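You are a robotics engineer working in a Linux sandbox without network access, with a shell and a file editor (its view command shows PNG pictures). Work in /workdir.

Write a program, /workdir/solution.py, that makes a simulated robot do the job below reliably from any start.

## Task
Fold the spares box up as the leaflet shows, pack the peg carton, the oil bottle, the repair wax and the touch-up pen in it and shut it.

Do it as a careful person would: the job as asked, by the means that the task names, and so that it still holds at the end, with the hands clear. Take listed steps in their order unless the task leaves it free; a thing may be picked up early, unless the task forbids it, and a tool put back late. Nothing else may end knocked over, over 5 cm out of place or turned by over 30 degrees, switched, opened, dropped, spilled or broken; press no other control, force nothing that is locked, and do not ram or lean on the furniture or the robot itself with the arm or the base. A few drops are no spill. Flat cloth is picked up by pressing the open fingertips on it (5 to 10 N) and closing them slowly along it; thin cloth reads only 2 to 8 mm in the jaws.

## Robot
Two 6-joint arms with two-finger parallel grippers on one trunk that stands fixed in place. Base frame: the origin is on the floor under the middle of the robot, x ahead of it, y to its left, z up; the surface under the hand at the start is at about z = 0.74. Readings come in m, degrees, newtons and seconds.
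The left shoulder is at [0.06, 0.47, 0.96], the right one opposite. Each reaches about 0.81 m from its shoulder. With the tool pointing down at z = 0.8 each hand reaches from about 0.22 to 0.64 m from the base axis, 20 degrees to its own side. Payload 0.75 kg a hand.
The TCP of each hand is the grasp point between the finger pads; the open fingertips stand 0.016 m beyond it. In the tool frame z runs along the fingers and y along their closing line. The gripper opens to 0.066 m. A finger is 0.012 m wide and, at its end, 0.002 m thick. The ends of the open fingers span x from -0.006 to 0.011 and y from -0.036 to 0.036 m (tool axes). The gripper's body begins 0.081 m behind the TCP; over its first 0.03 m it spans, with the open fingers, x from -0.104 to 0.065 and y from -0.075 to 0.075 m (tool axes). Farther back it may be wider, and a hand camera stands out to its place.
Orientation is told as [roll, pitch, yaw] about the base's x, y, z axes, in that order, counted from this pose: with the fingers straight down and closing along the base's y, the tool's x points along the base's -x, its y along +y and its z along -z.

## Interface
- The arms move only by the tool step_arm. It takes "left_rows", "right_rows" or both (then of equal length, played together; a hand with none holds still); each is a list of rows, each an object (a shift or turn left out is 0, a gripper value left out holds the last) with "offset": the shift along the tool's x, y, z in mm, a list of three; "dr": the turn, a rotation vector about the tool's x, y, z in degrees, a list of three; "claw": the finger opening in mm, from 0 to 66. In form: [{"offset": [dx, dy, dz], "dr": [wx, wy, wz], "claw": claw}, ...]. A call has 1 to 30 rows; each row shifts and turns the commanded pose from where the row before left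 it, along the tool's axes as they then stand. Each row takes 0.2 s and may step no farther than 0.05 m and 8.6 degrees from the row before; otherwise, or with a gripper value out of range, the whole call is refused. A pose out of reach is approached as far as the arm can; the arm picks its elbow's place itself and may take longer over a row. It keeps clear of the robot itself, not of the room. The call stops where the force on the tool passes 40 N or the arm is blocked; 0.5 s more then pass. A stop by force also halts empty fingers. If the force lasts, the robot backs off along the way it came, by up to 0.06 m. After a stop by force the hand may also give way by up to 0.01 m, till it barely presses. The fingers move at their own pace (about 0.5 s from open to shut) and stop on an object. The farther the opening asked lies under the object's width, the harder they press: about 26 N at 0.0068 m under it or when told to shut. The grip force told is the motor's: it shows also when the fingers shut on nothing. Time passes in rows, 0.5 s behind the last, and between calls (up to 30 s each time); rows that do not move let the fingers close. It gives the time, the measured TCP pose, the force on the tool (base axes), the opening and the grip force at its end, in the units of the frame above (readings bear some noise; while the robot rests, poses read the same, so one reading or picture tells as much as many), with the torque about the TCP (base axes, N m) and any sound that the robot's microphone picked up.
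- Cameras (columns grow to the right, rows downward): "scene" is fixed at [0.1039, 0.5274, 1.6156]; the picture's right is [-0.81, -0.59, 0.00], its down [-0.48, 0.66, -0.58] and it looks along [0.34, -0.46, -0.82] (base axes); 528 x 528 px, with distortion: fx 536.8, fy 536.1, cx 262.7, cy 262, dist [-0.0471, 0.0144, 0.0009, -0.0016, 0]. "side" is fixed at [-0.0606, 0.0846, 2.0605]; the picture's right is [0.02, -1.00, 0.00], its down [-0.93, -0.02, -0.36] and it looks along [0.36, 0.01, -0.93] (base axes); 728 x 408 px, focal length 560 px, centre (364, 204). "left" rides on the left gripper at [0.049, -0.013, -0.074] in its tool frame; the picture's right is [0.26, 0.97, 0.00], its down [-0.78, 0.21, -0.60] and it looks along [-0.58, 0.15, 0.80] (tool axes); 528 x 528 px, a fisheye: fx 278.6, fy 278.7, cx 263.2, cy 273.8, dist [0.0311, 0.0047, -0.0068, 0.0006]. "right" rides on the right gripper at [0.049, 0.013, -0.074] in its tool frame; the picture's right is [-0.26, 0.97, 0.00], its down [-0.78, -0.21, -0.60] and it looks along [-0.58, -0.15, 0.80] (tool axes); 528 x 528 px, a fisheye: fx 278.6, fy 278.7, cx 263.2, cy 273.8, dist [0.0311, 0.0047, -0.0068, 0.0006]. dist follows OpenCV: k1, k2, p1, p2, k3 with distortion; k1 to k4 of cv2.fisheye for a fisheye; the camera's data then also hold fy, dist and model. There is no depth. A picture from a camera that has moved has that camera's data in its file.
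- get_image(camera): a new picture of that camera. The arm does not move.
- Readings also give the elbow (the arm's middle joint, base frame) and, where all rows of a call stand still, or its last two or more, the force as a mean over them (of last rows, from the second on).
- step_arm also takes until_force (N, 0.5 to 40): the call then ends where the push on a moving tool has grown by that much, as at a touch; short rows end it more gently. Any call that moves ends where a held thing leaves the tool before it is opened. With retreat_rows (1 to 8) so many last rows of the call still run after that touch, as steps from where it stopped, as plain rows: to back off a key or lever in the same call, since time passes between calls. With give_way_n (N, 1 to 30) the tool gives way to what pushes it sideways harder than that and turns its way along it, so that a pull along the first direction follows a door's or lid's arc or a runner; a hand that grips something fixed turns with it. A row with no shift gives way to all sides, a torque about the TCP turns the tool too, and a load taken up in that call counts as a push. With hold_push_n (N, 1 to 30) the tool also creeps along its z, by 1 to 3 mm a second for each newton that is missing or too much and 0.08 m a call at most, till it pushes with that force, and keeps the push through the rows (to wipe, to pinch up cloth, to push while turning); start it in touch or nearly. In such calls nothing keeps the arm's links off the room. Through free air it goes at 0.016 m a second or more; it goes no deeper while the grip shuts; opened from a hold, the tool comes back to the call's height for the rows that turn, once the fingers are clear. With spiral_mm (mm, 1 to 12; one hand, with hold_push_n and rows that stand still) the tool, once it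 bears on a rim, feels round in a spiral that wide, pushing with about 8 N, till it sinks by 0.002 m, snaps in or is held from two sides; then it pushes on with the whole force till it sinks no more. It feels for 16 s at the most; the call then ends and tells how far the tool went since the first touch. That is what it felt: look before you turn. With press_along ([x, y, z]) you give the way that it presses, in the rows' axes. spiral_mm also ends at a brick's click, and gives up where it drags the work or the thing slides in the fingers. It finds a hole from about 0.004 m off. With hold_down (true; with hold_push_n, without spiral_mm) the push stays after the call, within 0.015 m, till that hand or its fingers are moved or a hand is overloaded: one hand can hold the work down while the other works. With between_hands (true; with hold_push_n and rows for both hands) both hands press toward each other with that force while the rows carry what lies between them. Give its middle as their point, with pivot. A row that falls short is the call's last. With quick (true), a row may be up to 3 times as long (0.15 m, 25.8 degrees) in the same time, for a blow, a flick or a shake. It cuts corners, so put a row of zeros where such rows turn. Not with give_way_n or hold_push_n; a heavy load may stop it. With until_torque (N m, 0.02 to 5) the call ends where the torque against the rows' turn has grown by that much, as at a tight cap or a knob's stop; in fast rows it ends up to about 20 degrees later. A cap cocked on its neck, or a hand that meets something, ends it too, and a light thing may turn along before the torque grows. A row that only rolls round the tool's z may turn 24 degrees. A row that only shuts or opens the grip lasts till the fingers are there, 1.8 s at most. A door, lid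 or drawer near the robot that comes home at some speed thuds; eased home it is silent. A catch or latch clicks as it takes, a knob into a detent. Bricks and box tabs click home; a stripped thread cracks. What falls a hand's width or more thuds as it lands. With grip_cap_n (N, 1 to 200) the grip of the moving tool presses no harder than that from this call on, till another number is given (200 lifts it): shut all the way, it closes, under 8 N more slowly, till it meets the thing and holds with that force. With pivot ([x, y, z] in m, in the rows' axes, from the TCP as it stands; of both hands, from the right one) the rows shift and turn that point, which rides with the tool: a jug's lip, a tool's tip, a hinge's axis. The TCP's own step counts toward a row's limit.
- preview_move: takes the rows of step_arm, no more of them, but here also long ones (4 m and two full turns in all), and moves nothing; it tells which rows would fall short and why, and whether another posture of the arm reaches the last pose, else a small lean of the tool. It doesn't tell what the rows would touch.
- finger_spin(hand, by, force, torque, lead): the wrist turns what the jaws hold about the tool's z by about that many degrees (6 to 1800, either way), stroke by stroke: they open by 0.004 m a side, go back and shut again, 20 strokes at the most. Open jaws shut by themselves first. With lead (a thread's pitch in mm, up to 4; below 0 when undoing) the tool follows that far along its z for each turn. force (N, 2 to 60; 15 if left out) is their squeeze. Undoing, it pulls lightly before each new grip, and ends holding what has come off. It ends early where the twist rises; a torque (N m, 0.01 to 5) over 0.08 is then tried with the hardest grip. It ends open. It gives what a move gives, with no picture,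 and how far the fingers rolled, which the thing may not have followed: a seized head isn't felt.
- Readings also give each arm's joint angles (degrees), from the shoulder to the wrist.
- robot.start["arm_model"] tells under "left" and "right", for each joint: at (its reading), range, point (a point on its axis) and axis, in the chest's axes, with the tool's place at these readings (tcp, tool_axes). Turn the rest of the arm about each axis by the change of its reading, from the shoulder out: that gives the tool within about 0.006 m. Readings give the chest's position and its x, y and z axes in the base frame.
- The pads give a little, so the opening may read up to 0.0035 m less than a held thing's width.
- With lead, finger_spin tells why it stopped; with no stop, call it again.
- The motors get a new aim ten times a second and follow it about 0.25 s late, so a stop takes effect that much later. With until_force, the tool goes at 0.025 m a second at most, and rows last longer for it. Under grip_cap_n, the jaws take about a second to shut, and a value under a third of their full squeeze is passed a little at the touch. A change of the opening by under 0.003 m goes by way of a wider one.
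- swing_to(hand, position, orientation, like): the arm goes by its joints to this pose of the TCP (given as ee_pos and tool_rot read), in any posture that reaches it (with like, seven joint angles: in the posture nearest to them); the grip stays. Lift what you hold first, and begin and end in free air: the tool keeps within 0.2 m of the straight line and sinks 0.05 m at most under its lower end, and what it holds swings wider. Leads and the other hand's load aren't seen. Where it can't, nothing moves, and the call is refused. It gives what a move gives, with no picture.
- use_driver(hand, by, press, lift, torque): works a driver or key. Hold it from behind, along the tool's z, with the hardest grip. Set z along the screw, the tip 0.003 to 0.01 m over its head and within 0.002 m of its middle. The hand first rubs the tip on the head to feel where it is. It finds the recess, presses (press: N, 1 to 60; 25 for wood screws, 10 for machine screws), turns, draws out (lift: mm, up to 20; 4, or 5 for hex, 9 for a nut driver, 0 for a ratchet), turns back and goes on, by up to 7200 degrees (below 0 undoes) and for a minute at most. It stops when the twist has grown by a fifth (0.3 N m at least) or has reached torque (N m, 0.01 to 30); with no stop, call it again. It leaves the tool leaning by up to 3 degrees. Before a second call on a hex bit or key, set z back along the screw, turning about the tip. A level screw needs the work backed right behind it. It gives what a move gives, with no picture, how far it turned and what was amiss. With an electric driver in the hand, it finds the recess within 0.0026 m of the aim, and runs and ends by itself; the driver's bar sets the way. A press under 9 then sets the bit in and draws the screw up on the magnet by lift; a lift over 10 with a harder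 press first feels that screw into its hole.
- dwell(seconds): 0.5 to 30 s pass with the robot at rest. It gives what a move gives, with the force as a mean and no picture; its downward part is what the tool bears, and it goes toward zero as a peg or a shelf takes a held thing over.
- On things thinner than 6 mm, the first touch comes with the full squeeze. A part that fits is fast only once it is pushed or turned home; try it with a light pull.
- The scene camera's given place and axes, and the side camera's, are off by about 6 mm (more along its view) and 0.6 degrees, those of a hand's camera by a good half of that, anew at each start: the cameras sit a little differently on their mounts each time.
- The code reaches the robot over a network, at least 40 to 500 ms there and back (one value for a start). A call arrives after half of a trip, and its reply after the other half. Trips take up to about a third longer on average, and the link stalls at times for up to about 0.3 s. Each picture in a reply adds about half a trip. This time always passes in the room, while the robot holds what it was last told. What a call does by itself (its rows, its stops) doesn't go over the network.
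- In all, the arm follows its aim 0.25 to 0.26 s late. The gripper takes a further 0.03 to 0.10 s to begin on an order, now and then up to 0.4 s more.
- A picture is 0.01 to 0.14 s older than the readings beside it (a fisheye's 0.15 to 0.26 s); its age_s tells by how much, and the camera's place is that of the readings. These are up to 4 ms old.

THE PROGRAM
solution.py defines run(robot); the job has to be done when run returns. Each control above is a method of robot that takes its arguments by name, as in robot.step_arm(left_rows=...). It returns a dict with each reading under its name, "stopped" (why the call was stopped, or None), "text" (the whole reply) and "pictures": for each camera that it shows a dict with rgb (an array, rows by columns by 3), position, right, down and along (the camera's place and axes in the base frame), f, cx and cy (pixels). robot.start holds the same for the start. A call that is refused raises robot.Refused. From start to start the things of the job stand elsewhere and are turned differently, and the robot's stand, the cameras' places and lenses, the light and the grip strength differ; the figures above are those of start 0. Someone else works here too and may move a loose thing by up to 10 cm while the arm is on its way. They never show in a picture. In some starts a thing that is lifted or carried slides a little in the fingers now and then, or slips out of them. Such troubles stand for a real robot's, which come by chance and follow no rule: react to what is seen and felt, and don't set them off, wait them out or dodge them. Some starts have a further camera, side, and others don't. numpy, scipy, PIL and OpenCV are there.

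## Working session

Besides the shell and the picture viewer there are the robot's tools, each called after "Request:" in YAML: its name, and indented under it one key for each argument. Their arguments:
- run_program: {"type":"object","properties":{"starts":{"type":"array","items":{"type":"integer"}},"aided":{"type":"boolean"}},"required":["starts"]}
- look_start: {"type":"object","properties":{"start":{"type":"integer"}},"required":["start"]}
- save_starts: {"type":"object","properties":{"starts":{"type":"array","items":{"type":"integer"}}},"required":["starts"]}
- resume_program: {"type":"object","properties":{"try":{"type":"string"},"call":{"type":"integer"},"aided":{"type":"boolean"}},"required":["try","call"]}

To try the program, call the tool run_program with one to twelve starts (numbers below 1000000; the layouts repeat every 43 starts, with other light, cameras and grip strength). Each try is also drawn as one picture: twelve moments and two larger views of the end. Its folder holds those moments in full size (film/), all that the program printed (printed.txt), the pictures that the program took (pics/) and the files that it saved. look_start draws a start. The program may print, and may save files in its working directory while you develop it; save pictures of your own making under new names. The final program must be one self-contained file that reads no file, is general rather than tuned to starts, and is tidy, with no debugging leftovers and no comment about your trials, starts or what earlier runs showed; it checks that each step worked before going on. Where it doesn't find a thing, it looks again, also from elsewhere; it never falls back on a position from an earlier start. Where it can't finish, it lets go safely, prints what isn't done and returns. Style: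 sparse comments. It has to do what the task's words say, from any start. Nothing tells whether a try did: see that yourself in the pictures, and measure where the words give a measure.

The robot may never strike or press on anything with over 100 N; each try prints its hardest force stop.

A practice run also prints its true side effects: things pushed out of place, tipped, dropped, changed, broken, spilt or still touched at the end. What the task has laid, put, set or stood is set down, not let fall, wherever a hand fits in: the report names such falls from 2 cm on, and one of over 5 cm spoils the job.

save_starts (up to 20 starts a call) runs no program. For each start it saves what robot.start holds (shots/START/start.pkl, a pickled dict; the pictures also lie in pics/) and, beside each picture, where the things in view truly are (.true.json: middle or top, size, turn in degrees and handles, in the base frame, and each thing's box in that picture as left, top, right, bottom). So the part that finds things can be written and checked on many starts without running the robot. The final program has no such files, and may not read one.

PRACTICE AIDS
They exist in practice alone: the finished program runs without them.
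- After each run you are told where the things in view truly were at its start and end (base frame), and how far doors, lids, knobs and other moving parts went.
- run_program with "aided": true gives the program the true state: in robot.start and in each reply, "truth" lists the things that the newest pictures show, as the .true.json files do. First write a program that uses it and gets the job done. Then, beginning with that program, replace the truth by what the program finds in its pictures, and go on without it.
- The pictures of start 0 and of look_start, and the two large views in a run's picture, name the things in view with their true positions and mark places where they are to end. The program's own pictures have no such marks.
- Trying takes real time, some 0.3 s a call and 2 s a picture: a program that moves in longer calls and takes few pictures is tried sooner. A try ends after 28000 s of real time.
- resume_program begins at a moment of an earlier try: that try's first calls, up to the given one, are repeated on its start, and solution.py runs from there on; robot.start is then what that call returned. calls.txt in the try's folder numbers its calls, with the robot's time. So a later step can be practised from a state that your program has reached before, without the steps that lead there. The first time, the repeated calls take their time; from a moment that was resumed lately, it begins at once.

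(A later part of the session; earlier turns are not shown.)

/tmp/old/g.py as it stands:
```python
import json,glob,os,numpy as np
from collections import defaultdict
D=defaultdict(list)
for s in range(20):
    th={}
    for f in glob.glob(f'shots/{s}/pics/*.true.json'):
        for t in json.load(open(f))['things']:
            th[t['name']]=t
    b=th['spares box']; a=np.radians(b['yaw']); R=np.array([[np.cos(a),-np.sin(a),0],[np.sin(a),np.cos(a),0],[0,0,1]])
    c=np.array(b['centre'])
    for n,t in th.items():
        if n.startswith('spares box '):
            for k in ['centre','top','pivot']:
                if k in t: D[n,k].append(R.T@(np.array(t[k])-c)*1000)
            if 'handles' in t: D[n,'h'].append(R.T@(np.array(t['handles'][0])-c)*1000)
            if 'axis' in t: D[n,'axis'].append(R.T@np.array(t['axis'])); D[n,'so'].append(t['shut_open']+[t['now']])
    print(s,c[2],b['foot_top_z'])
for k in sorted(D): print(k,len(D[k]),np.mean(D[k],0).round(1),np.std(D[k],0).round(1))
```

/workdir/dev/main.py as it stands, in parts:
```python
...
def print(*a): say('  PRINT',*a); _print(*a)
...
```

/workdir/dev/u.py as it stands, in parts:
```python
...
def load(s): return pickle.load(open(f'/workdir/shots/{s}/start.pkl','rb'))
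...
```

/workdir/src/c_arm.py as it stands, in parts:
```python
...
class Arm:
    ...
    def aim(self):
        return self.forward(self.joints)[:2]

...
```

View /workdir/v/a.png

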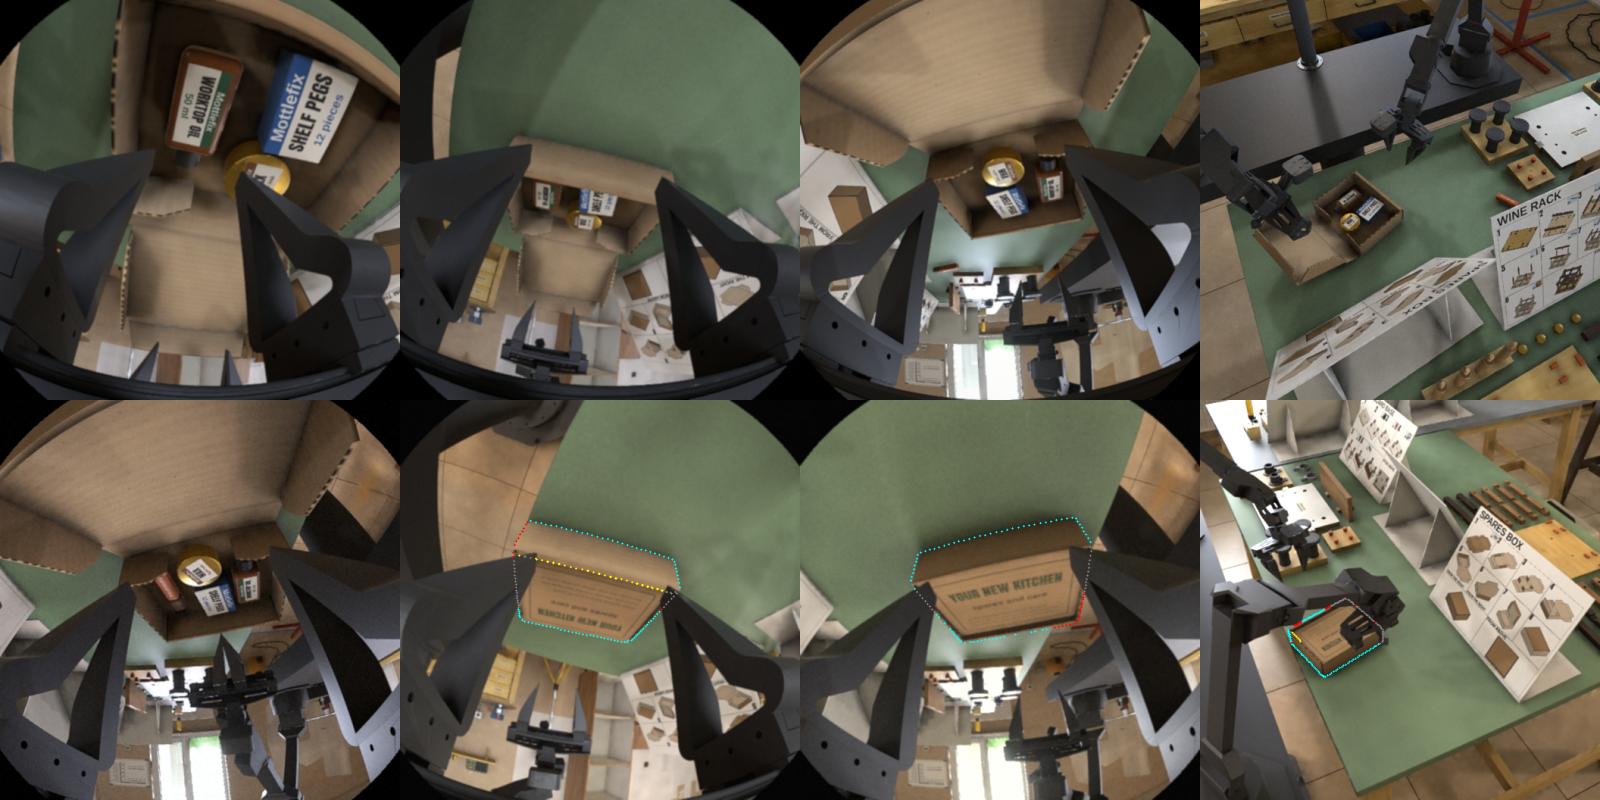

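```bash
cd /workdir/dev; export OMP_NUM_THREADS=1 OPENBLAS_NUM_THREADS=1; cat > /tmp/t1.py <<'EOF'
import re,glob,numpy as np,pickle
np.set_printoptions(precision=2,suppress=True,linewidth=200)
for d in sorted(glob.glob('/workdir/runs/055_*')+glob.glob('/workdir/runs/050_*')):
    Z={'L':[],'R':[]}
    for l in open(d+'/trace.txt'):
        for h,a,b in re.findall(r'([LR])(-?\d+,-?\d+,-?\d+) aim(-?\d+,-?\d+,-?\d+)',l):
            a,b=eval(a),eval(b)
            if b[2]>30 and (not Z[h] or Z[h][-1][1]!=b): Z[h].append((a[2]-b[2],b))
    S=pickle.load(open(d+'/log.pkl','rb'))['states']
    lag=[np.degrees([s['arms'][k]['joints']-s['arms'][k]['angles']-s['arms'][k]['error'] for s in S.values()]) for k in(0,1)]
    print(d[-11:],*[f"{h}{np.percentile([z for z,_ in Z[h]],(3,15,50,85,97))}" for h in Z],np.median(lag[0],0),np.median(lag[1],0))
EOF
python3 - < /tmp/t1.py; awk '/^raise_front/{c++} /^press_front/{exit} c>=1{print}' ../runs/055_start5/trace.txt | sed 's/|R.*//' | cut -c1-60 | grep -v "w6[56]" | paste - - - 
```

```text
/050_start0 L[-12.02  -8.    -5.     0.     3.  ] R[-4.  -2.   0.5  2.   4. ] [-0.04 -0.45  0.11 -0.88 -0.1   0.2 ] [ 0.1   0.16 -0.33 -1.36  0.25  0.93]
050_start12 L[-8.01 -4.   -2.    1.    4.  ] R[-6. -2.  1.  3.  4.] [-0.06  0.15 -0.46  0.18  0.5  -0.2 ] [-0.03  0.2  -0.08 -0.21 -0.07  0.12]
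050_start19 L[-7. -5. -1.  0.  3.] R[-4.96 -2.    1.    3.    4.  ] [-0.2  -0.17  0.08 -0.27 -0.2  -0.13] [-0.15  0.41 -0.26 -0.23  0.34 -0.02]
/050_start4 L[-33.9  -6.   -2.    0.    3. ] R[-2.7  0.   2.   4.   6. ] [ 0.04 -0.01 -0.27 -0.05  0.43 -0.08] [-0.2   0.54  0.13 -0.02 -0.1  -0.1 ]
/050_start8 L[-9.78 -6.9  -4.    0.    2.  ] R[-4.6 -2.   0.   2.   3. ] [-0.05 -0.44  0.31 -0.73 -0.13  0.33] [ 0.07  0.32 -0.34 -1.08  0.42  0.85]
/050_start9 L[-6.05 -4.   -1.    0.25  2.  ] R[-5.66 -2.3   0.    2.    4.  ] [-0.16  0.35 -0.57 -0.15  0.26  0.04] [-0.08  0.26 -0.18 -0.32  0.3   0.05]
/055_start1 L[-6. -3.  0.  3.  7.] R[-7. -3.  0.  2.  7.] [-0.12  0.36 -0.47 -0.44  0.14  0.08] [ 0.09  0.06  0.07 -0.26  0.26  0.32]
055_start10 L[-6.   -2.25  0.    3.    5.  ] R[-4.18 -2.    0.    3.    5.  ] [-0.08  0.22 -0.28  0.12  0.08 -0.37] [ 0.14 -0.05  0.3  -0.22 -0.02  0.22]
/055_start2 L[-6.44 -3.   -1.    2.    3.  ] R[-6.15 -3.    0.    3.    4.  ] [-0.07  0.15 -0.39  0.23  0.14 -0.12] [ 0.19  0.31 -0.24 -0.69  0.19  0.51]
/055_start3 L[-7.   -4.   -1.    1.75  3.  ] R[-5.  -3.   1.   2.7  4. ] [-0.11  0.05  0.05 -0.3  -0.    0.02] [ 0.16  0.07  0.03 -0.72  0.12  0.69]
/055_start5 L[-22.24 -18.    -5.    -2.     0.08] R[-4.   -1.    2.    5.    5.06] [-0.33 -0.67 -0.18 -0.26 -0.13 -0.24] [-0.16  0.57 -0.37 -0.76  0.34  0.44]
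/055_start6 L[-10.02  -7.    -5.    -1.     1.  ] R[-3. -1.  2.  4.  6.] [-0.1  -0.44  0.08 -0.82  0.13  0.12] [-0.32  0.36 -0.11 -0.69  0.05 -0.03]
/055_start7 L[-9.   -5.05 -3.    0.    2.  ] R[-5.35 -3.    0.    2.    4.  ] [-0.07 -0.   -0.24 -0.46  0.33  0.02] [-0.05  0.09  0.09 -0.62 -0.01  0.36]
/055_start9 L[-7. -4.  1.  6.  8.] R[-3.   -1.    2.    4.    5.36] [-0.19  0.27  0.3  -0.05 -0.31 -0.15] [ 0.1   0.71 -0.44 -0.44  0.13  0.5 ]
raise_front	#317 t528 L-2,194,40 aim-1,190,42 w0.0 F-2,1,0	#318 t534 L-5,167,51 aim-5,165,59 w0.0 F2,-2,-2
#319 t536 L-4,192,84 aim-5,187,86 w0.0 F0,1,-1	#320 t539 L-4,192,84 aim-6,187,86 w0.0 F-1,0,-2	crease_rim
#335 t565 L-6,174,71 aim-5,168,74 w43.9 F-1,0,0	#336 t572 L-3,123,13 aim-6,124,10 w4.1 F-1,-1,4	#337 t575 L-3,123,13 aim-6,124,10 w4.1 F0,-1,4
#338 t579 L-3,141,87 aim-6,139,89 w30.3 F1,-1,1	#339 t581 L-3,143,87 aim-6,139,89 w30.3 F0,0,0	roll_front
#354 t609 L3,168,74 aim0,164,76 w0.0 F1,-1,-1	#355 t616 L-8,65,6 aim-1,67,16 w24.8 F-1,-5,9	#356 t618 L-8,65,6 aim-1,68,11 w24.8 F-1,-3,9
#357 t621 L-9,72,7 aim-3,74,12 w8.5 F-3,2,14	#358 t624 L0,76,1 aim-3,68,11 w21.8 F1,-1,9	#359 t627 L-1,72,1 aim1,70,10 w8.8 F1,-2,11
#360 t630 L3,73,1 aim0,65,11 w21.8 F1,-2,8	#361 t634 L3,72,1 aim3,69,6 w8.5 F-3,5,16	#362 t636 L6,71,2 aim1,64,11 w22.4 F-2,6,2
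#363 t640 L7,72,2 aim6,68,14 w8.8 F1,-3,6		
```

```bash
cd /workdir/dev; awk '/^bend flap/{c++} /^#600/{exit} c>=1{print}' ../runs/055_start5/trace.txt | sed 's/|R.*//; s/ t[0-9]*//' | cut -c1-60 | paste - - - ; python3 - <<'EOF'
import pickle,numpy as np
from g import G
np.set_printoptions(precision=1,suppress=True,linewidth=200)
S=pickle.load(open('/workdir/runs/055_start5/log.pkl','rb'))['states']
for n,s in list(S.items())[12:32]:
    a=s['arms'][0]; print(n,np.degrees(a['joints']-a['angles']-a['error']),(a['command'][0]-a['tcp'])*1e3)
EOF
```

```text
bend flap	#549 L-6,159,108 aim-5,152,125 w66.0 F0,1,-1	#551 L3,81,44 aim5,74,65 w36.0 F-1,0,-2
#552 L2,71,1 aim5,72,5 w9.9 F2,-3,29	#555 L2,71,1 aim5,72,5 w9.9 F2,-2,27	#556 L3,71,1 aim6,72,5 w9.5 F3,-4,26
#557 L3,71,1 aim6,72,5 w9.5 F3,-5,26	#558 L3,71,1 aim6,72,5 w9.5 F3,-4,27	#559 L3,71,1 aim6,72,5 w9.5 F2,-2,27
#560 L4,62,53 aim8,54,75 w33.7 F2,-3,-1	#562 L5,63,53 aim8,54,75 w33.7 F0,-1,-1	#564 L-4,138,108 aim-2,133,125 w65.6 F2,-3,-1
#569 L63,315,230 aim63,312,240 w65.6 F-1,1,0	#575 L187,240,190 aim184,237,210 w65.6 F3,-2,-1	pack repair wax
#578 L-13,388,46 aim-11,378,52 w65.6 F0,0,0	#579 L-13,384,46 aim-11,378,52 w65.6 F-1,1,-1	#581 L-14,386,1 aim-12,380,7 w48.6 F0,1,-1
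#582 L-3,75,52 aim1,69,72 w48.6 F4,-5,1	#583 L2,-43,19 aim6,-50,40 w48.6 F-2,2,-1	#584 L4,-44,20 aim6,-50,40 w48.6 F2,-4,-3
#585 L3,-44,49 aim4,-48,65 w60.9 F4,-5,-1	#587 L0,-34,45 aim3,-44,75 w60.9 F0,2,-1	#589 L0,-34,47 aim3,-44,75 w60.9 F-1,2,-1
#591 L-12,156,110 aim-11,151,125 w65.6 F0,-2,-1	#592 L-12,156,110 aim-11,151,125 w65.6 F1,-1,-1	pack peg carton
#597 L106,339,46 aim109,333,52 w65.6 F0,0,1	#598 L106,339,45 aim109,333,52 w65.6 F-1,1,1	#599 L106,336,45 aim109,333,52 w65.6 F0,0,0
#601 L108,338,0 aim110,333,7 w43.2 F-1,1,4	#602 L26,95,59 aim30,90,73 w42.8 F-1,1,-1	#603 L3,24,23 aim6,17,40 w42.8 F-2,2,-1
#604 L4,24,24 aim6,17,40 w42.8 F0,-1,-2	#605 L6,22,53 aim7,19,65 w53.0 F0,-2,-1	#607 L4,31,49 aim6,22,75 w53.0 F-1,0,0
#609 L4,31,49 aim6,22,75 w53.0 F-1,-1,-1	#611 L-6,155,109 aim-8,151,125 w66.0 F0,0,0	pack oil bottle
#616 L235,212,35 aim236,204,52 w58.1 F0,1,0	#617 L235,212,35 aim236,204,52 w58.1 F-1,0,1	#618 L236,210,39 aim236,204,52 w58.1 F-2,1,0
#620 L237,211,-1 aim237,207,7 w33.3 F0,0,2	#621 L10,43,54 aim10,37,73 w33.3 F1,-3,-1	#622 L-53,0,25 aim-49,-6,40 w33.3 F1,-4,0
#623 L-51,-5,33 aim-49,-6,40 w33.3 F0,2,-2	#624 L-44,-6,62 aim-45,-7,65 w43.2 F-1,2,-1	#626 L-45,3,60 aim-44,-6,82 w43.2 F-1,1,0
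#628 L-45,3,59 aim-44,-6,82 w43.2 F2,-3,0	#630 L-3,155,108 aim-2,149,125 w66.0 F-1,0,0	pack oil bottle
#635 L-71,-8,33 aim-69,-17,58 w58.1 F0,-1,-1	#636 L-72,-10,37 aim-70,-16,58 w58.1 F-1,2,-1	#639 L-79,19,34 aim-80,9,55 w58.1 F0,0,0
#640 L-80,17,37 aim-80,9,55 w58.1 F1,-3,-2	#642 L-92,9,27 aim-85,18,10 w8.5 F-1,-1,16	#643 L-91,9,32 aim-91,6,40 w2.0 F-3,6,-1
#644 L-92,8,30 aim-91,6,40 w2.0 F1,-2,-1	#645 L-95,14,60 aim-92,15,65 w42.5 F-2,4,1	#647 L-95,22,54 aim-95,14,80 w42.5 F2,-5,-1
#649 L-95,22,54 aim-95,14,80 w42.5 F2,-4,0	#651 L-53,181,107 aim-52,172,125 w65.6 F0,0,0	packouch-up pen
#656 L229,347,29 aim233,338,49 w42.5 F-1,0,-1	#657 L228,346,29 aim233,338,49 w42.5 F0,0,-1	#659 L233,334,1 aim236,340,4 w17.0 F2,-2,8
#660 L84,56,57 aim85,49,70 w17.0 F-3,4,1	#661 L69,19,29 aim70,16,37 w17.0 F-2,3,8	#662 L69,20,29 aim69,17,37 w17.0 F2,-2,3
#663 L62,32,48 aim63,28,62 w27.9 F4,-3,0	#665 L59,41,47 aim62,32,75 w27.9 F3,-3,0	#667 L59,41,47 aim62,32,75 w27.9 F2,-3,-1
#669 L-15,187,108 aim-15,181,125 w66.0 F1,0,0	packouch-up pen	#674 L-15,187,108 aim-15,181,125 w66.0 F0,0,-1
#676 L-9,159,104 aim-9,150,125 w66.0 F-1,1,-1	bring 355,-30,20	#681 L-9,159,105 aim-9,150,125 w66.0 F0,1,0
#682 L40,67,105 aim39,60,125 w66.0 F1,0,0	#683 L40,67,106 aim39,60,125 w66.0 F0,0,-1	#684 L40,67,106 aim39,60,125 w66.0 F0,0,0
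#686 L-18,159,112 aim-14,152,125 w66.0 F-1,2,-1	#688 L-18,159,112 aim-14,152,125 w66.0 F-1,1,0	packouch-up pen
#693 L-18,159,112 aim-14,152,125 w66.0 F-1,1,0	#695 L-11,158,107 aim-8,149,125 w66.0 F1,1,-2	bring 360,-55,18
#700 L-11,158,107 aim-8,149,125 w66.0 F0,-2,0	#701 L-10,175,108 aim-6,167,125 w66.0 F1,-1,-1	#702 L-9,174,108 aim-6,167,125 w66.0 F0,-1,0
#704 L-13,152,107 aim-10,145,125 w66.0 F1,-1,0	#706 L-13,152,107 aim-10,145,125 w66.0 F1,-1,-1	packouch-up pen
#711 L-13,152,107 aim-10,145,125 w66.0 F1,-1,-1	#713 L-9,157,111 aim-8,149,125 w66.0 F-1,1,-1	bring 370,-65,10
#718 L-9,157,111 aim-8,149,125 w66.0 F0,0,0	#719 L-37,171,111 aim-35,164,125 w66.0 F0,0,1	#720 L-37,171,111 aim-35,164,125 w66.0 F0,0,0
#722 L-9,157,106 aim-8,150,125 w66.0 F1,0,-1	#724 L-9,156,106 aim-8,150,125 w66.0 F1,0,0	packouch-up pen
#729 L-9,156,106 aim-8,150,125 w66.0 F0,-1,-1	#731 L-9,156,107 aim-8,149,125 w66.0 F0,0,-1	bring 390,-80,18
#736 L-9,156,107 aim-8,149,125 w66.0 F0,0,0	#737 L-4,174,108 aim-4,167,125 w66.0 F0,1,-1	#738 L-3,174,108 aim-3,168,125 w66.0 F0,-1,-2
#740 L-12,157,107 aim-10,149,125 w66.0 F-1,2,-1	#742 L-12,157,107 aim-10,149,125 w66.0 F-1,0,-2	packouch-up pen
#747 L-12,157,108 aim-10,149,125 w66.0 F1,1,-1	#749 L-8,159,108 aim-9,150,125 w66.0 F0,0,-1	bring 380,-65,22
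#754 L-8,159,108 aim-9,150,125 w66.0 F0,0,0	#755 L9,144,108 aim7,136,125 w66.0 F0,0,0	#756 L9,144,109 aim7,136,125 w66.0 F0,1,0
#758 L-8,161,110 aim-8,152,125 w66.0 F-1,0,-1	#760 L-8,160,110 aim-8,152,125 w66.0 F0,1,0	packouch-up pen
#765 L-8,160,111 aim-8,152,125 w66.0 F0,2,-1	#767 L-9,158,108 aim-9,150,125 w66.0 F-1,1,-1	bring 400,-70,12
#772 L-9,157,109 aim-9,150,125 w66.0 F1,0,0	#773 L-57,163,109 aim-56,156,125 w66.0 F1,-1,0	#774 L-57,163,109 aim-56,156,125 w66.0 F0,-1,1
#776 L-11,160,106 aim-11,154,125 w66.0 F0,-1,0	#778 L-11,160,107 aim-11,154,125 w66.0 F1,0,0	packouch-up pen
#783 L-12,160,107 aim-11,154,125 w66.0 F1,-1,0	#785 L-13,156,105 aim-11,149,125 w66.0 F-1,0,0	packouch-up pen
#790 L-14,155,106 aim-11,149,125 w66.0 F1,0,0	#792 L-13,155,106 aim-11,149,125 w66.0 F0,1,-1	packouch-up pen
#797 L-13,155,106 aim-11,149,125 w66.0 F-1,0,0	#799 L-13,155,106 aim-11,149,125 w66.0 F0,-2,-1	#804 L-51,164,202 aim-51,159,215 w66.0 F-2,2,-1
#806 L-51,164,203 aim-51,159,215 w66.0 F-2,2,0		
260 [-0.2 -0.4 -0.2 -0.2  0.5 -0.4] [-1.9 -2.4  7.7]
279 [-0.2 -0.3 -0.1 -0.2  0.1 -0.2] [-0.6 -3.1  7.1]
298 [-0.1 -0.1 -0.1 -0.6  0.1  0.2] [-1.4 -2.7  4.3]
309 [-0.4 -0.4  0.1 -0.4 -0.1  0. ] [-2.9 -3.4  6.7]
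327 [ 0.  -0.3  0.2 -0.4 -0.1  0.1] [-0.1 -0.8  4.6]
346 [-0.2 -0.3  0.3 -0.5  0.  -0.1] [-2.8 -1.5  3.9]
373 [-0.3 -0.3 -0.2 -0.3  0.2 -0.4] [-2.4 -3.1  5.9]
385 [-0.1 -0.  -0.5 -0.6  0.3  0. ] [-0.5 -3.2  5.7]
397 [-0.2  0.2 -0.7 -0.4  0.6 -0.1] [-1.1 -3.9  4.5]
416 [-0.1  0.1 -0.  -0.6 -0.1 -0. ] [-0.5 -2.   2.3]
435 [-0.2 -0.3  0.1 -0.3  0.3 -0.1] [-2.3 -1.9  4.8]
451 [-0.4 -0.4  0.4 -0.8 -0.2  0.2] [-2.9 -2.1  3.9]
473 [-0.3 -0.1 -0.  -0.5  0.1 -0.2] [-2.7 -3.2  3.9]
492 [-0.3  0.3  0.  -0.3 -0.1 -0. ] [-1.  -2.6  0.7]
503 [-0.1 -0.2  0.  -0.7 -0.2  0.1] [-0.9 -2.4  4.2]
525 [-0.3  0.1 -0.1 -0.7  0.1  0.1] [-2.5 -2.6  2.5]
547 [-0.3 -1.5 -0.7  0.6 -0.2 -0.3] [ 3.7 -6.4 20.2]
567 [-0.1 -1.7 -0.4  0.9  0.1 -0.8] [ 3.7 -4.2 19.6]
595 [-0.5 -1.8 -0.3  1.4 -0.1 -1.2] [ 2.  -4.8 18.4]
614 [-0.6 -1.9 -0.   0.9 -0.  -1. ] [-0.5 -4.8 18.5]
```

```bash
cd /workdir; ls; ls src dev; wc -l src/*
```

```text
dev
pics
runs
shots
solution.py
src
start0
v
dev:
all.sh
dry.py
ed.py
feas.py
film.py
fit0.py
g.py
hand.py
kin.py
lay.py
lib0.py
lib1.py
loc.py
looks.py
main.py
main1.py
main2.py
main_b.py
mk.py
mont.py
old_first_steps.py
old_h_steps.py
ov.py
show.sh
sim.py
spares.py
top.py
truth_eyes.py
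u.py

src:
a_base.py
b_box.py
c_arm.py
d_rig.py
e_picture.py
f_eyes.py
g_hands.py
h_steps.py
i_pack.py
j_job.py
   69 src/a_base.py
  144 src/b_box.py
  147 src/c_arm.py
  155 src/d_rig.py
  159 src/e_picture.py
  229 src/f_eyes.py
  112 src/g_hands.py
  327 src/h_steps.py
  149 src/i_pack.py
  187 src/j_job.py
 1678 total
```

```bash
cd /workdir; cat src/a_base.py src/b_box.py src/c_arm.py
```

```text
"""Fold the spares box, pack the four spares in it and shut it."""
import itertools
from dataclasses import dataclass, replace

import cv2
import numpy as np
from scipy import ndimage
from scipy.optimize import least_squares
from scipy.spatial import ConvexHull, cKDTree
from scipy.spatial.transform import Rotation

TABLE = 0.74
MM = 0.001
UP = np.array([0.0, 0.0, 1.0])


class Failed(Exception):
    """A step did not work."""


class NoRoom(Failed):
    """A hand can't get at its work where the box now stands."""


class FellShort(Failed):
    """An arm did not get to the pose it was sent to."""


def turn(vector):
    return cv2.Rodrigues(np.asarray(vector, float))[0]


def turn_between(a, b):
    return Rotation.from_matrix(a.T @ b).as_rotvec()


def rx(degrees):
    return turn(np.radians([degrees, 0, 0]))


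def ry(degrees):
    return turn(np.radians([0, degrees, 0]))


def rz(degrees):
    return turn(np.radians([0, 0, degrees]))


def cos(degrees):
    return np.cos(np.radians(degrees))


def sin(degrees):
    return np.sin(np.radians(degrees))


def norm(v):
    return np.linalg.norm(v, axis=-1)


def unit(v):
    v = np.asarray(v, float)
    return v / (norm(v)[..., None] + 1e-12)


def corners(xs, ys, zs):
    return np.array(list(itertools.product(xs, ys, zs)), float)


# The box's frame, in mm: x to the far side wall, y to the front wall, z up from the table.
CARD = 3.0
HALF_X, HALF_Y, WALL, LID = 91.5, 76.6, 48.2, 142.2


def mirrored(half):
    return half + [(-x, y) for x, y in reversed(half)]


def blank_panels():
    """Each panel's parent, crease (a point, and the way out from it) and flat outline."""
    panels = {
        'base': (None, (0, 0), (1, 0), mirrored([(91.5, -76.6), (91.5, 76.6)])),
        'front': ('base', (0, 76.6), (0, 1), mirrored([(92.5, 76.6), (92.5, 124.8)])),
        'rim': ('front', (0, 124.8), (0, 1), mirrored([(88.8, 124.8), (88.8, 131.4)])),
        'inner': ('rim', (0, 131.4), (0, 1), mirrored([(88.8, 131.4), (85.8, 175.8)])),
        'back': ('base', (0, -76.6), (0, -1), mirrored([(92.5, -124.8), (92.5, -76.6)])),
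        'lid': ('back', (0, -124.8), (0, -1), mirrored([(87.7, -267), (87.7, -124.8)])),
        'flap': ('lid', (0, -267), (0, -1), mirrored([(71, -307), (82, -267)])),
    }
    for s, tag in ((1, 'far'), (-1, 'near')):
        for name, parent, point, out, outline in (
            ('side', 'base', (91.5, 0), (1, 0), [(91.5, -73.3), (139.8, -73.3), (139.8, 73.3), (91.5, 73.3)]),
            ('front ear', f'{tag} side', (116, 73.3), (0, 1),
             [(94.5, 73.3), (137.6, 73.3), (137.6, 112.5), (127.5, 131.7), (94.5, 131.7)]),
            ('back ear', f'{tag} side', (116, -73.3), (0, -1),
             [(94.5, -127.2), (128, -127.2), (137.6, -109), (137.6, -73.3), (94.5, -73.3)]),
            ('wing', 'lid', (87.7, -195), (1, 0),
             [(87.7, -259.5), (127.2, -245), (127.2, -172), (116, -151), (104, -138), (96, -132), (87.7, -130)]),
            ('tab', 'inner', (50, 175.8), (0, 1), [(31, 175.8), (69, 175.8), (65, 178.6), (35, 178.6)]),
        ):
            panels[f'{tag} {name}'] = (parent, (s * point[0], point[1]), (s * out[0], out[1]),
                                       [(s * x, y) for x, y in outline[::s]])
    return panels


def inside(outline, points, margin=0.0):
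    sides = ConvexHull(outline).equations
    return np.all(points[:, :2] @ sides[:, :2].T + sides[:, 2] <= margin, axis=1)


def grid(outline):
    ticks = [np.linspace(a, b, int((b - a) / 4) + 2) for a, b in zip(np.min(outline, 0), np.max(outline, 0))]
    points = corners(*ticks, [0])
    return points[inside(outline, points, 1)] * MM


PANELS = blank_panels()
GRIDS = {name: grid(panel[3]) for name, panel in PANELS.items()}
SIDE = {1: 'far', -1: 'near'}


def ear(s, end):
    return f"{SIDE[s]} {'front' if end > 0 else 'back'} ear"


@dataclass
class Place:
    x: float
    y: float
    yaw: float

    @property
    def axes(self):
        return rz(self.yaw)

    def at(self, x, y, z):
        return np.array([self.x, self.y, TABLE]) + self.axes @ [x, y, z] * MM

    def local(self, point):
        return (point - [self.x, self.y, TABLE]) @ self.axes / MM

    def moved(self, x, y, yaw):
        return replace(self, x=self.x + x * MM, y=self.y + y * MM, yaw=self.yaw + yaw)


@dataclass
class Box(Place):
    folds: dict

    def folded(self, folds):
        return replace(self, folds={**self.folds, **folds})

    def frames(self):
        """For each panel, the motion from the flat blank's middle plane (m) to the base frame."""
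        frames = {None: (self.axes, self.at(0, 0, CARD / 2))}
        for name, (parent, point, out, _) in PANELS.items():
            rot, shift = frames[parent]
            fold = turn(np.radians(self.folds.get(name, 0.0)) * np.array([out[1], -out[0], 0.0]))
            pivot = np.array([*point, 0.0]) * MM
            frames[name] = (rot @ fold, shift + rot @ (pivot - fold @ pivot))
        return frames

    def on(self, panel, x, y, z=0.0):
        rot, shift = self.frames()[panel]
        return rot @ [x, y, z] * MM + shift

    def raised(self, *but):
        """What a hand has to keep clear of: the raised card, but for the named panels."""
        if self.folds.get('inner', 0) > 70:
            but += ('near front ear', 'far front ear')
        points = self.points(*but)
        return cKDTree(points[points[:, 2] > TABLE + 0.012]), 0.009

    def points(self, *but):
        return np.vstack([GRIDS[name] @ rot.T + shift for name, (rot, shift) in self.frames().items()
                          if name and name not in but])

    def marks(self):
        points = self.local(self.points())[::15] * MM
        return points, np.zeros(len(points), int)


def block(x, y, z):
    return corners(*(np.linspace(a, b, int((b - a) / step) + 1) for (a, b), step in zip((x, y, z), (4.5, 4.5, 7))))


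def disc(radius, z):
    points = block((-radius, radius), (-radius, radius), z)
    return points[norm(points[:, :2]) < radius + 1]


SIZES = {'peg carton': (66, 44, 26), 'oil bottle': (82, 34, 26), 'repair wax': (52, 52, 23), 'touch-up pen': (92, 19, 17)}
# The parts of each spare, with their colours. The very first colour tells it from other things.
LOOKS = {
    'peg carton': {('blue', 'paper'): block((-31, 31), (-20, 20), (3, 24)), ('paper',): block((-31, 31), (-20, 9), (26, 26))},
    'oil bottle': {('amber', 'brown', 'paper'): block((-39, 22), (-14, 14), (4, 22)),
                   ('black',): block((27, 41), (-7, 7), (6, 20)), ('paper',): block((-34, 16), (-11, 4), (26, 26))},
    'repair wax': {('gold', 'paper'): disc(24, (3, 21)), ('paper',): block((-14, 14), (-10, 10), (23, 23))},
    'touch-up pen': {('orange',): block((-44, 15), (-7, 7), (5, 12)), ('brown',): block((19, 44), (-7, 7), (5, 12))},
}


@dataclass
class Spare(Place):
    name: str
    floor: float = 0.0

    def marks(self):
        parts = list(LOOKS[self.name].values())
        return (np.vstack(parts) + self.floor * UP) * MM, np.repeat(np.arange(len(parts)), [len(part) for part in parts])

    def points(self):
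        return self.marks()[0] @ self.axes.T + self.at(0, 0, 0)
TIP = np.array([0.0025, 0.0, 0.016])
UPPER_ARM = np.array([0.0595, 0.0, 0.3])
FOREARM, HAND, REACH = 0.3, 0.1998, 0.601
LOW = np.radians([-170, -100, 12, -168, -100, -168])
HIGH = np.radians([170, 67.5, 172, 168, 121, 168])
STIFFNESS = np.array([55, 265, 240, 40, 125, 10.0])
FRICTION = np.radians([0.2, 0.92, 0.45, 0.25, 0.3, 0.3])
SAG = np.radians([0, 0.3, 0, 0, 0.15, 0])
DOWN = np.diag([-1.0, 1.0, -1.0])
OPEN = 66.0


def hand_parts(side, claw):
    """Convex parts of a hand, from the middle between its fingertips."""
    finger = np.vstack([corners((-3, 8), (0, 2.2), [16]), corners((-20, 16), (3, 18), [-20]),
                        corners((-31, 25), (6, 27), [-50]), corners((-22, 17), (7, 27), [-78])]) + [0, claw / 2, 0]
    parts = [
        finger, finger * [1, -1, 1],
        corners((-20, 15), (-75, 75), (-103, -79)),
        corners((-35, 20), (-25, 25), (-135, -100)),
        corners((-70, -30), (-12, 12), (-130, -110)),
        np.array([[x, y, z] for x, z in ((-117, -118), (-100, -91), (-62, -110), (-78, -138)) for y in (-22, 22)]),
        corners((40, 65), (-13 * side - 11, -13 * side + 11), (-97, -74)),
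        np.array([[34 * cos(a), 34 * sin(a), z] for a in range(0, 360, 45) for z in (-135, -222)]),
    ]
    return [part * MM - TIP for part in parts]


@dataclass
class Way:
    """A waypoint of the fingertips; what is left out stays as it was."""
    at: np.ndarray = None
    axes: np.ndarray = None
    claw: float = None
    push: tuple = (0, 0, 0)
    rows: int = 1
    pace: float = 30
    by_joints: np.ndarray = None


class Arm:
    def __init__(self, name, reading):
        self.name = name
        self.side = 1 if name == 'left' else -1
        self.shoulder = np.array([0.06, 0.47 * self.side, 0.96])
        self.error = np.zeros(6)
        self.claw = OPEN
        self.read(reading)
        self.take_over()

    def read(self, reading):
        s, name = self.side, self.name
        self.tcp = np.array(reading[f'{name}_ee_pos'])
        self.tool = Rotation.from_euler('xyz', reading[f'{name}_tool_rot'], degrees=True).as_matrix() @ DOWN
        self.angles = np.radians(np.delete(reading[f'{name}_joint angles'], 2)) * [-s, 1, 1, -s, 1, -s]
        self.width = reading[f'{name}_grip_width'] / MM
        self.force = np.array(reading[f'{name}_force'])

    def take_over(self):
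        """Go on from the measured pose."""
        self.command = (self.tcp, self.tool)
        self.joints = self.angles + self.error
        self.slack = np.zeros(6)
        self.trim = np.zeros(6)
        self.push = np.zeros(3)

    def forward(self, q):
        frames = [rz(np.degrees(q[0]))]
        for axis, angle in zip((ry, ry, rz, ry, rz), np.degrees(q[1:])):
            frames.append(frames[-1] @ axis(angle))
        elbow = self.shoulder + frames[1] @ UPPER_ARM
        wrist = elbow + frames[2][:, 2] * FOREARM
        tip = wrist + frames[5] @ (TIP + HAND * UP)
        axes = np.array([frame[:, k] for frame, k in zip(frames, (2, 1, 1, 2, 1, 2))])
        levers = np.cross(axes, tip - [self.shoulder, self.shoulder, elbow, wrist, wrist, wrist])
        return tip, frames[5], levers

    def inverse(self, tip, axes, like):
        """The joint angles nearest to the given ones, or None."""
        d = tip - axes @ (TIP + HAND * UP) - self.shoulder
        upper, far = norm(UPPER_ARM), norm(d)
        if far > REACH:
            return None
        slope = np.arctan2(np.hypot(d[0], d[1]), d[2])
        q0 = np.arctan2(d[1], d[0])
        q1 = slope - np.arccos((upper ** 2 + far ** 2 - FOREARM ** 2) / (2 * upper * far))
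        q1 -= np.arctan2(UPPER_ARM[0], UPPER_ARM[2])
        q2 = slope + np.arccos((FOREARM ** 2 + far ** 2 - upper ** 2) / (2 * FOREARM * far)) - q1
        w = (rz(np.degrees(q0)) @ ry(np.degrees(q1 + q2))).T @ axes
        options = [np.array([q0, q1, q2, np.arctan2(s * w[1, 2], s * w[0, 2]), s * np.arccos(np.clip(w[2, 2], -1, 1)),
                             np.arctan2(s * w[2, 1], -s * w[2, 0])]) for s in (1, -1)]
        options = [q for q in options if np.all(q > LOW) and np.all(q < HIGH)]
        return min(options, key=lambda q: norm(q - like), default=None)

    def pose(self, error=None):
        """Where the fingertips truly are, and the hand's axes."""
        told, told_axes, _ = self.forward(self.angles)
        tip, axes, _ = self.forward(self.angles + (self.error if error is None else error))
        return tip + self.tcp + self.tool @ TIP - told, axes @ told_axes.T @ self.tool

    def aim(self):
        return self.forward(self.joints)[:2]

    def path(self, ways, q=None, claw=None):
        """Joint angles, opening and push for each row, or None where the arm can't follow."""
        q, claw, push = self.joints if q is None else q, self.claw if claw is None else claw, self.push
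        steps = []
        for way in ways:
            q0, (tip, axes, _) = q, self.forward(q)
            claw = claw if way.claw is None else way.claw
            if way.by_joints is not None:
                poses = [self.forward(q0 + (way.by_joints - q0) * t) for t in np.linspace(0, 1, 7)]
                shift = 6 * max(norm(a[0] - b[0]) for a, b in zip(poses, poses[1:]))
                spin = 6 * max(norm(turn_between(a[1], b[1])) for a, b in zip(poses, poses[1:]))
                spin = max(spin, np.abs(way.by_joints - q0).max() / 2)
            else:
                line = np.zeros(3) if way.at is None else way.at - tip
                twist = np.zeros(3) if way.axes is None else turn_between(axes, way.axes)
                shift, spin = norm(line), norm(twist)
            count = int(np.ceil(max(way.rows, shift / MM / way.pace, np.degrees(spin) / 6.5)))
            for t in np.arange(1, count + 1) / count:
                if way.by_joints is not None:
                    q = q0 + (way.by_joints - q0) * t
                else:
                    before, q = q, self.inverse(tip + line * t, axes @ turn(twist * t), q)
                    if q is None or np.abs(q - before).max() > 0.6:
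                        return None
                steps.append((q, claw, push + (way.push - push) * t))
            push = np.array(way.push, float)
        return steps

    def row(self, last, q, push, limits=(np.inf, np.inf)):
        """The row from one commanded pose to the next, which makes up for the joints' softness and errors."""
        tip, axes, _ = self.forward(q - self.error - SAG + self.forward(q)[2] @ push / STIFFNESS)
        shift, twist = last[1].T @ (tip - axes @ TIP - last[0]), turn_between(last[1], axes)
        share = 1 / max(1, norm(shift) / limits[0], np.degrees(norm(twist)) / limits[1])
        return ({'offset': (shift * share / MM).tolist(), 'dr': np.degrees(twist * share).tolist()},
                (last[0] + last[1] @ shift * share, last[1] @ turn(twist * share)))

    def rows(self, steps):
        rows = []
        for i, (q, claw, push) in enumerate(steps):
            self.slack = np.clip(self.slack + (q - self.joints) / np.radians(0.25), -1, 1) * (i < len(steps) - 1)
            self.joints, self.claw, self.push = q, claw, push
            row, self.command = self.row(self.command, q + FRICTION * self.slack + self.trim, push, (0.049, 8.5))
            rows.append({**row, 'claw': float(claw)})
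        return rows
```

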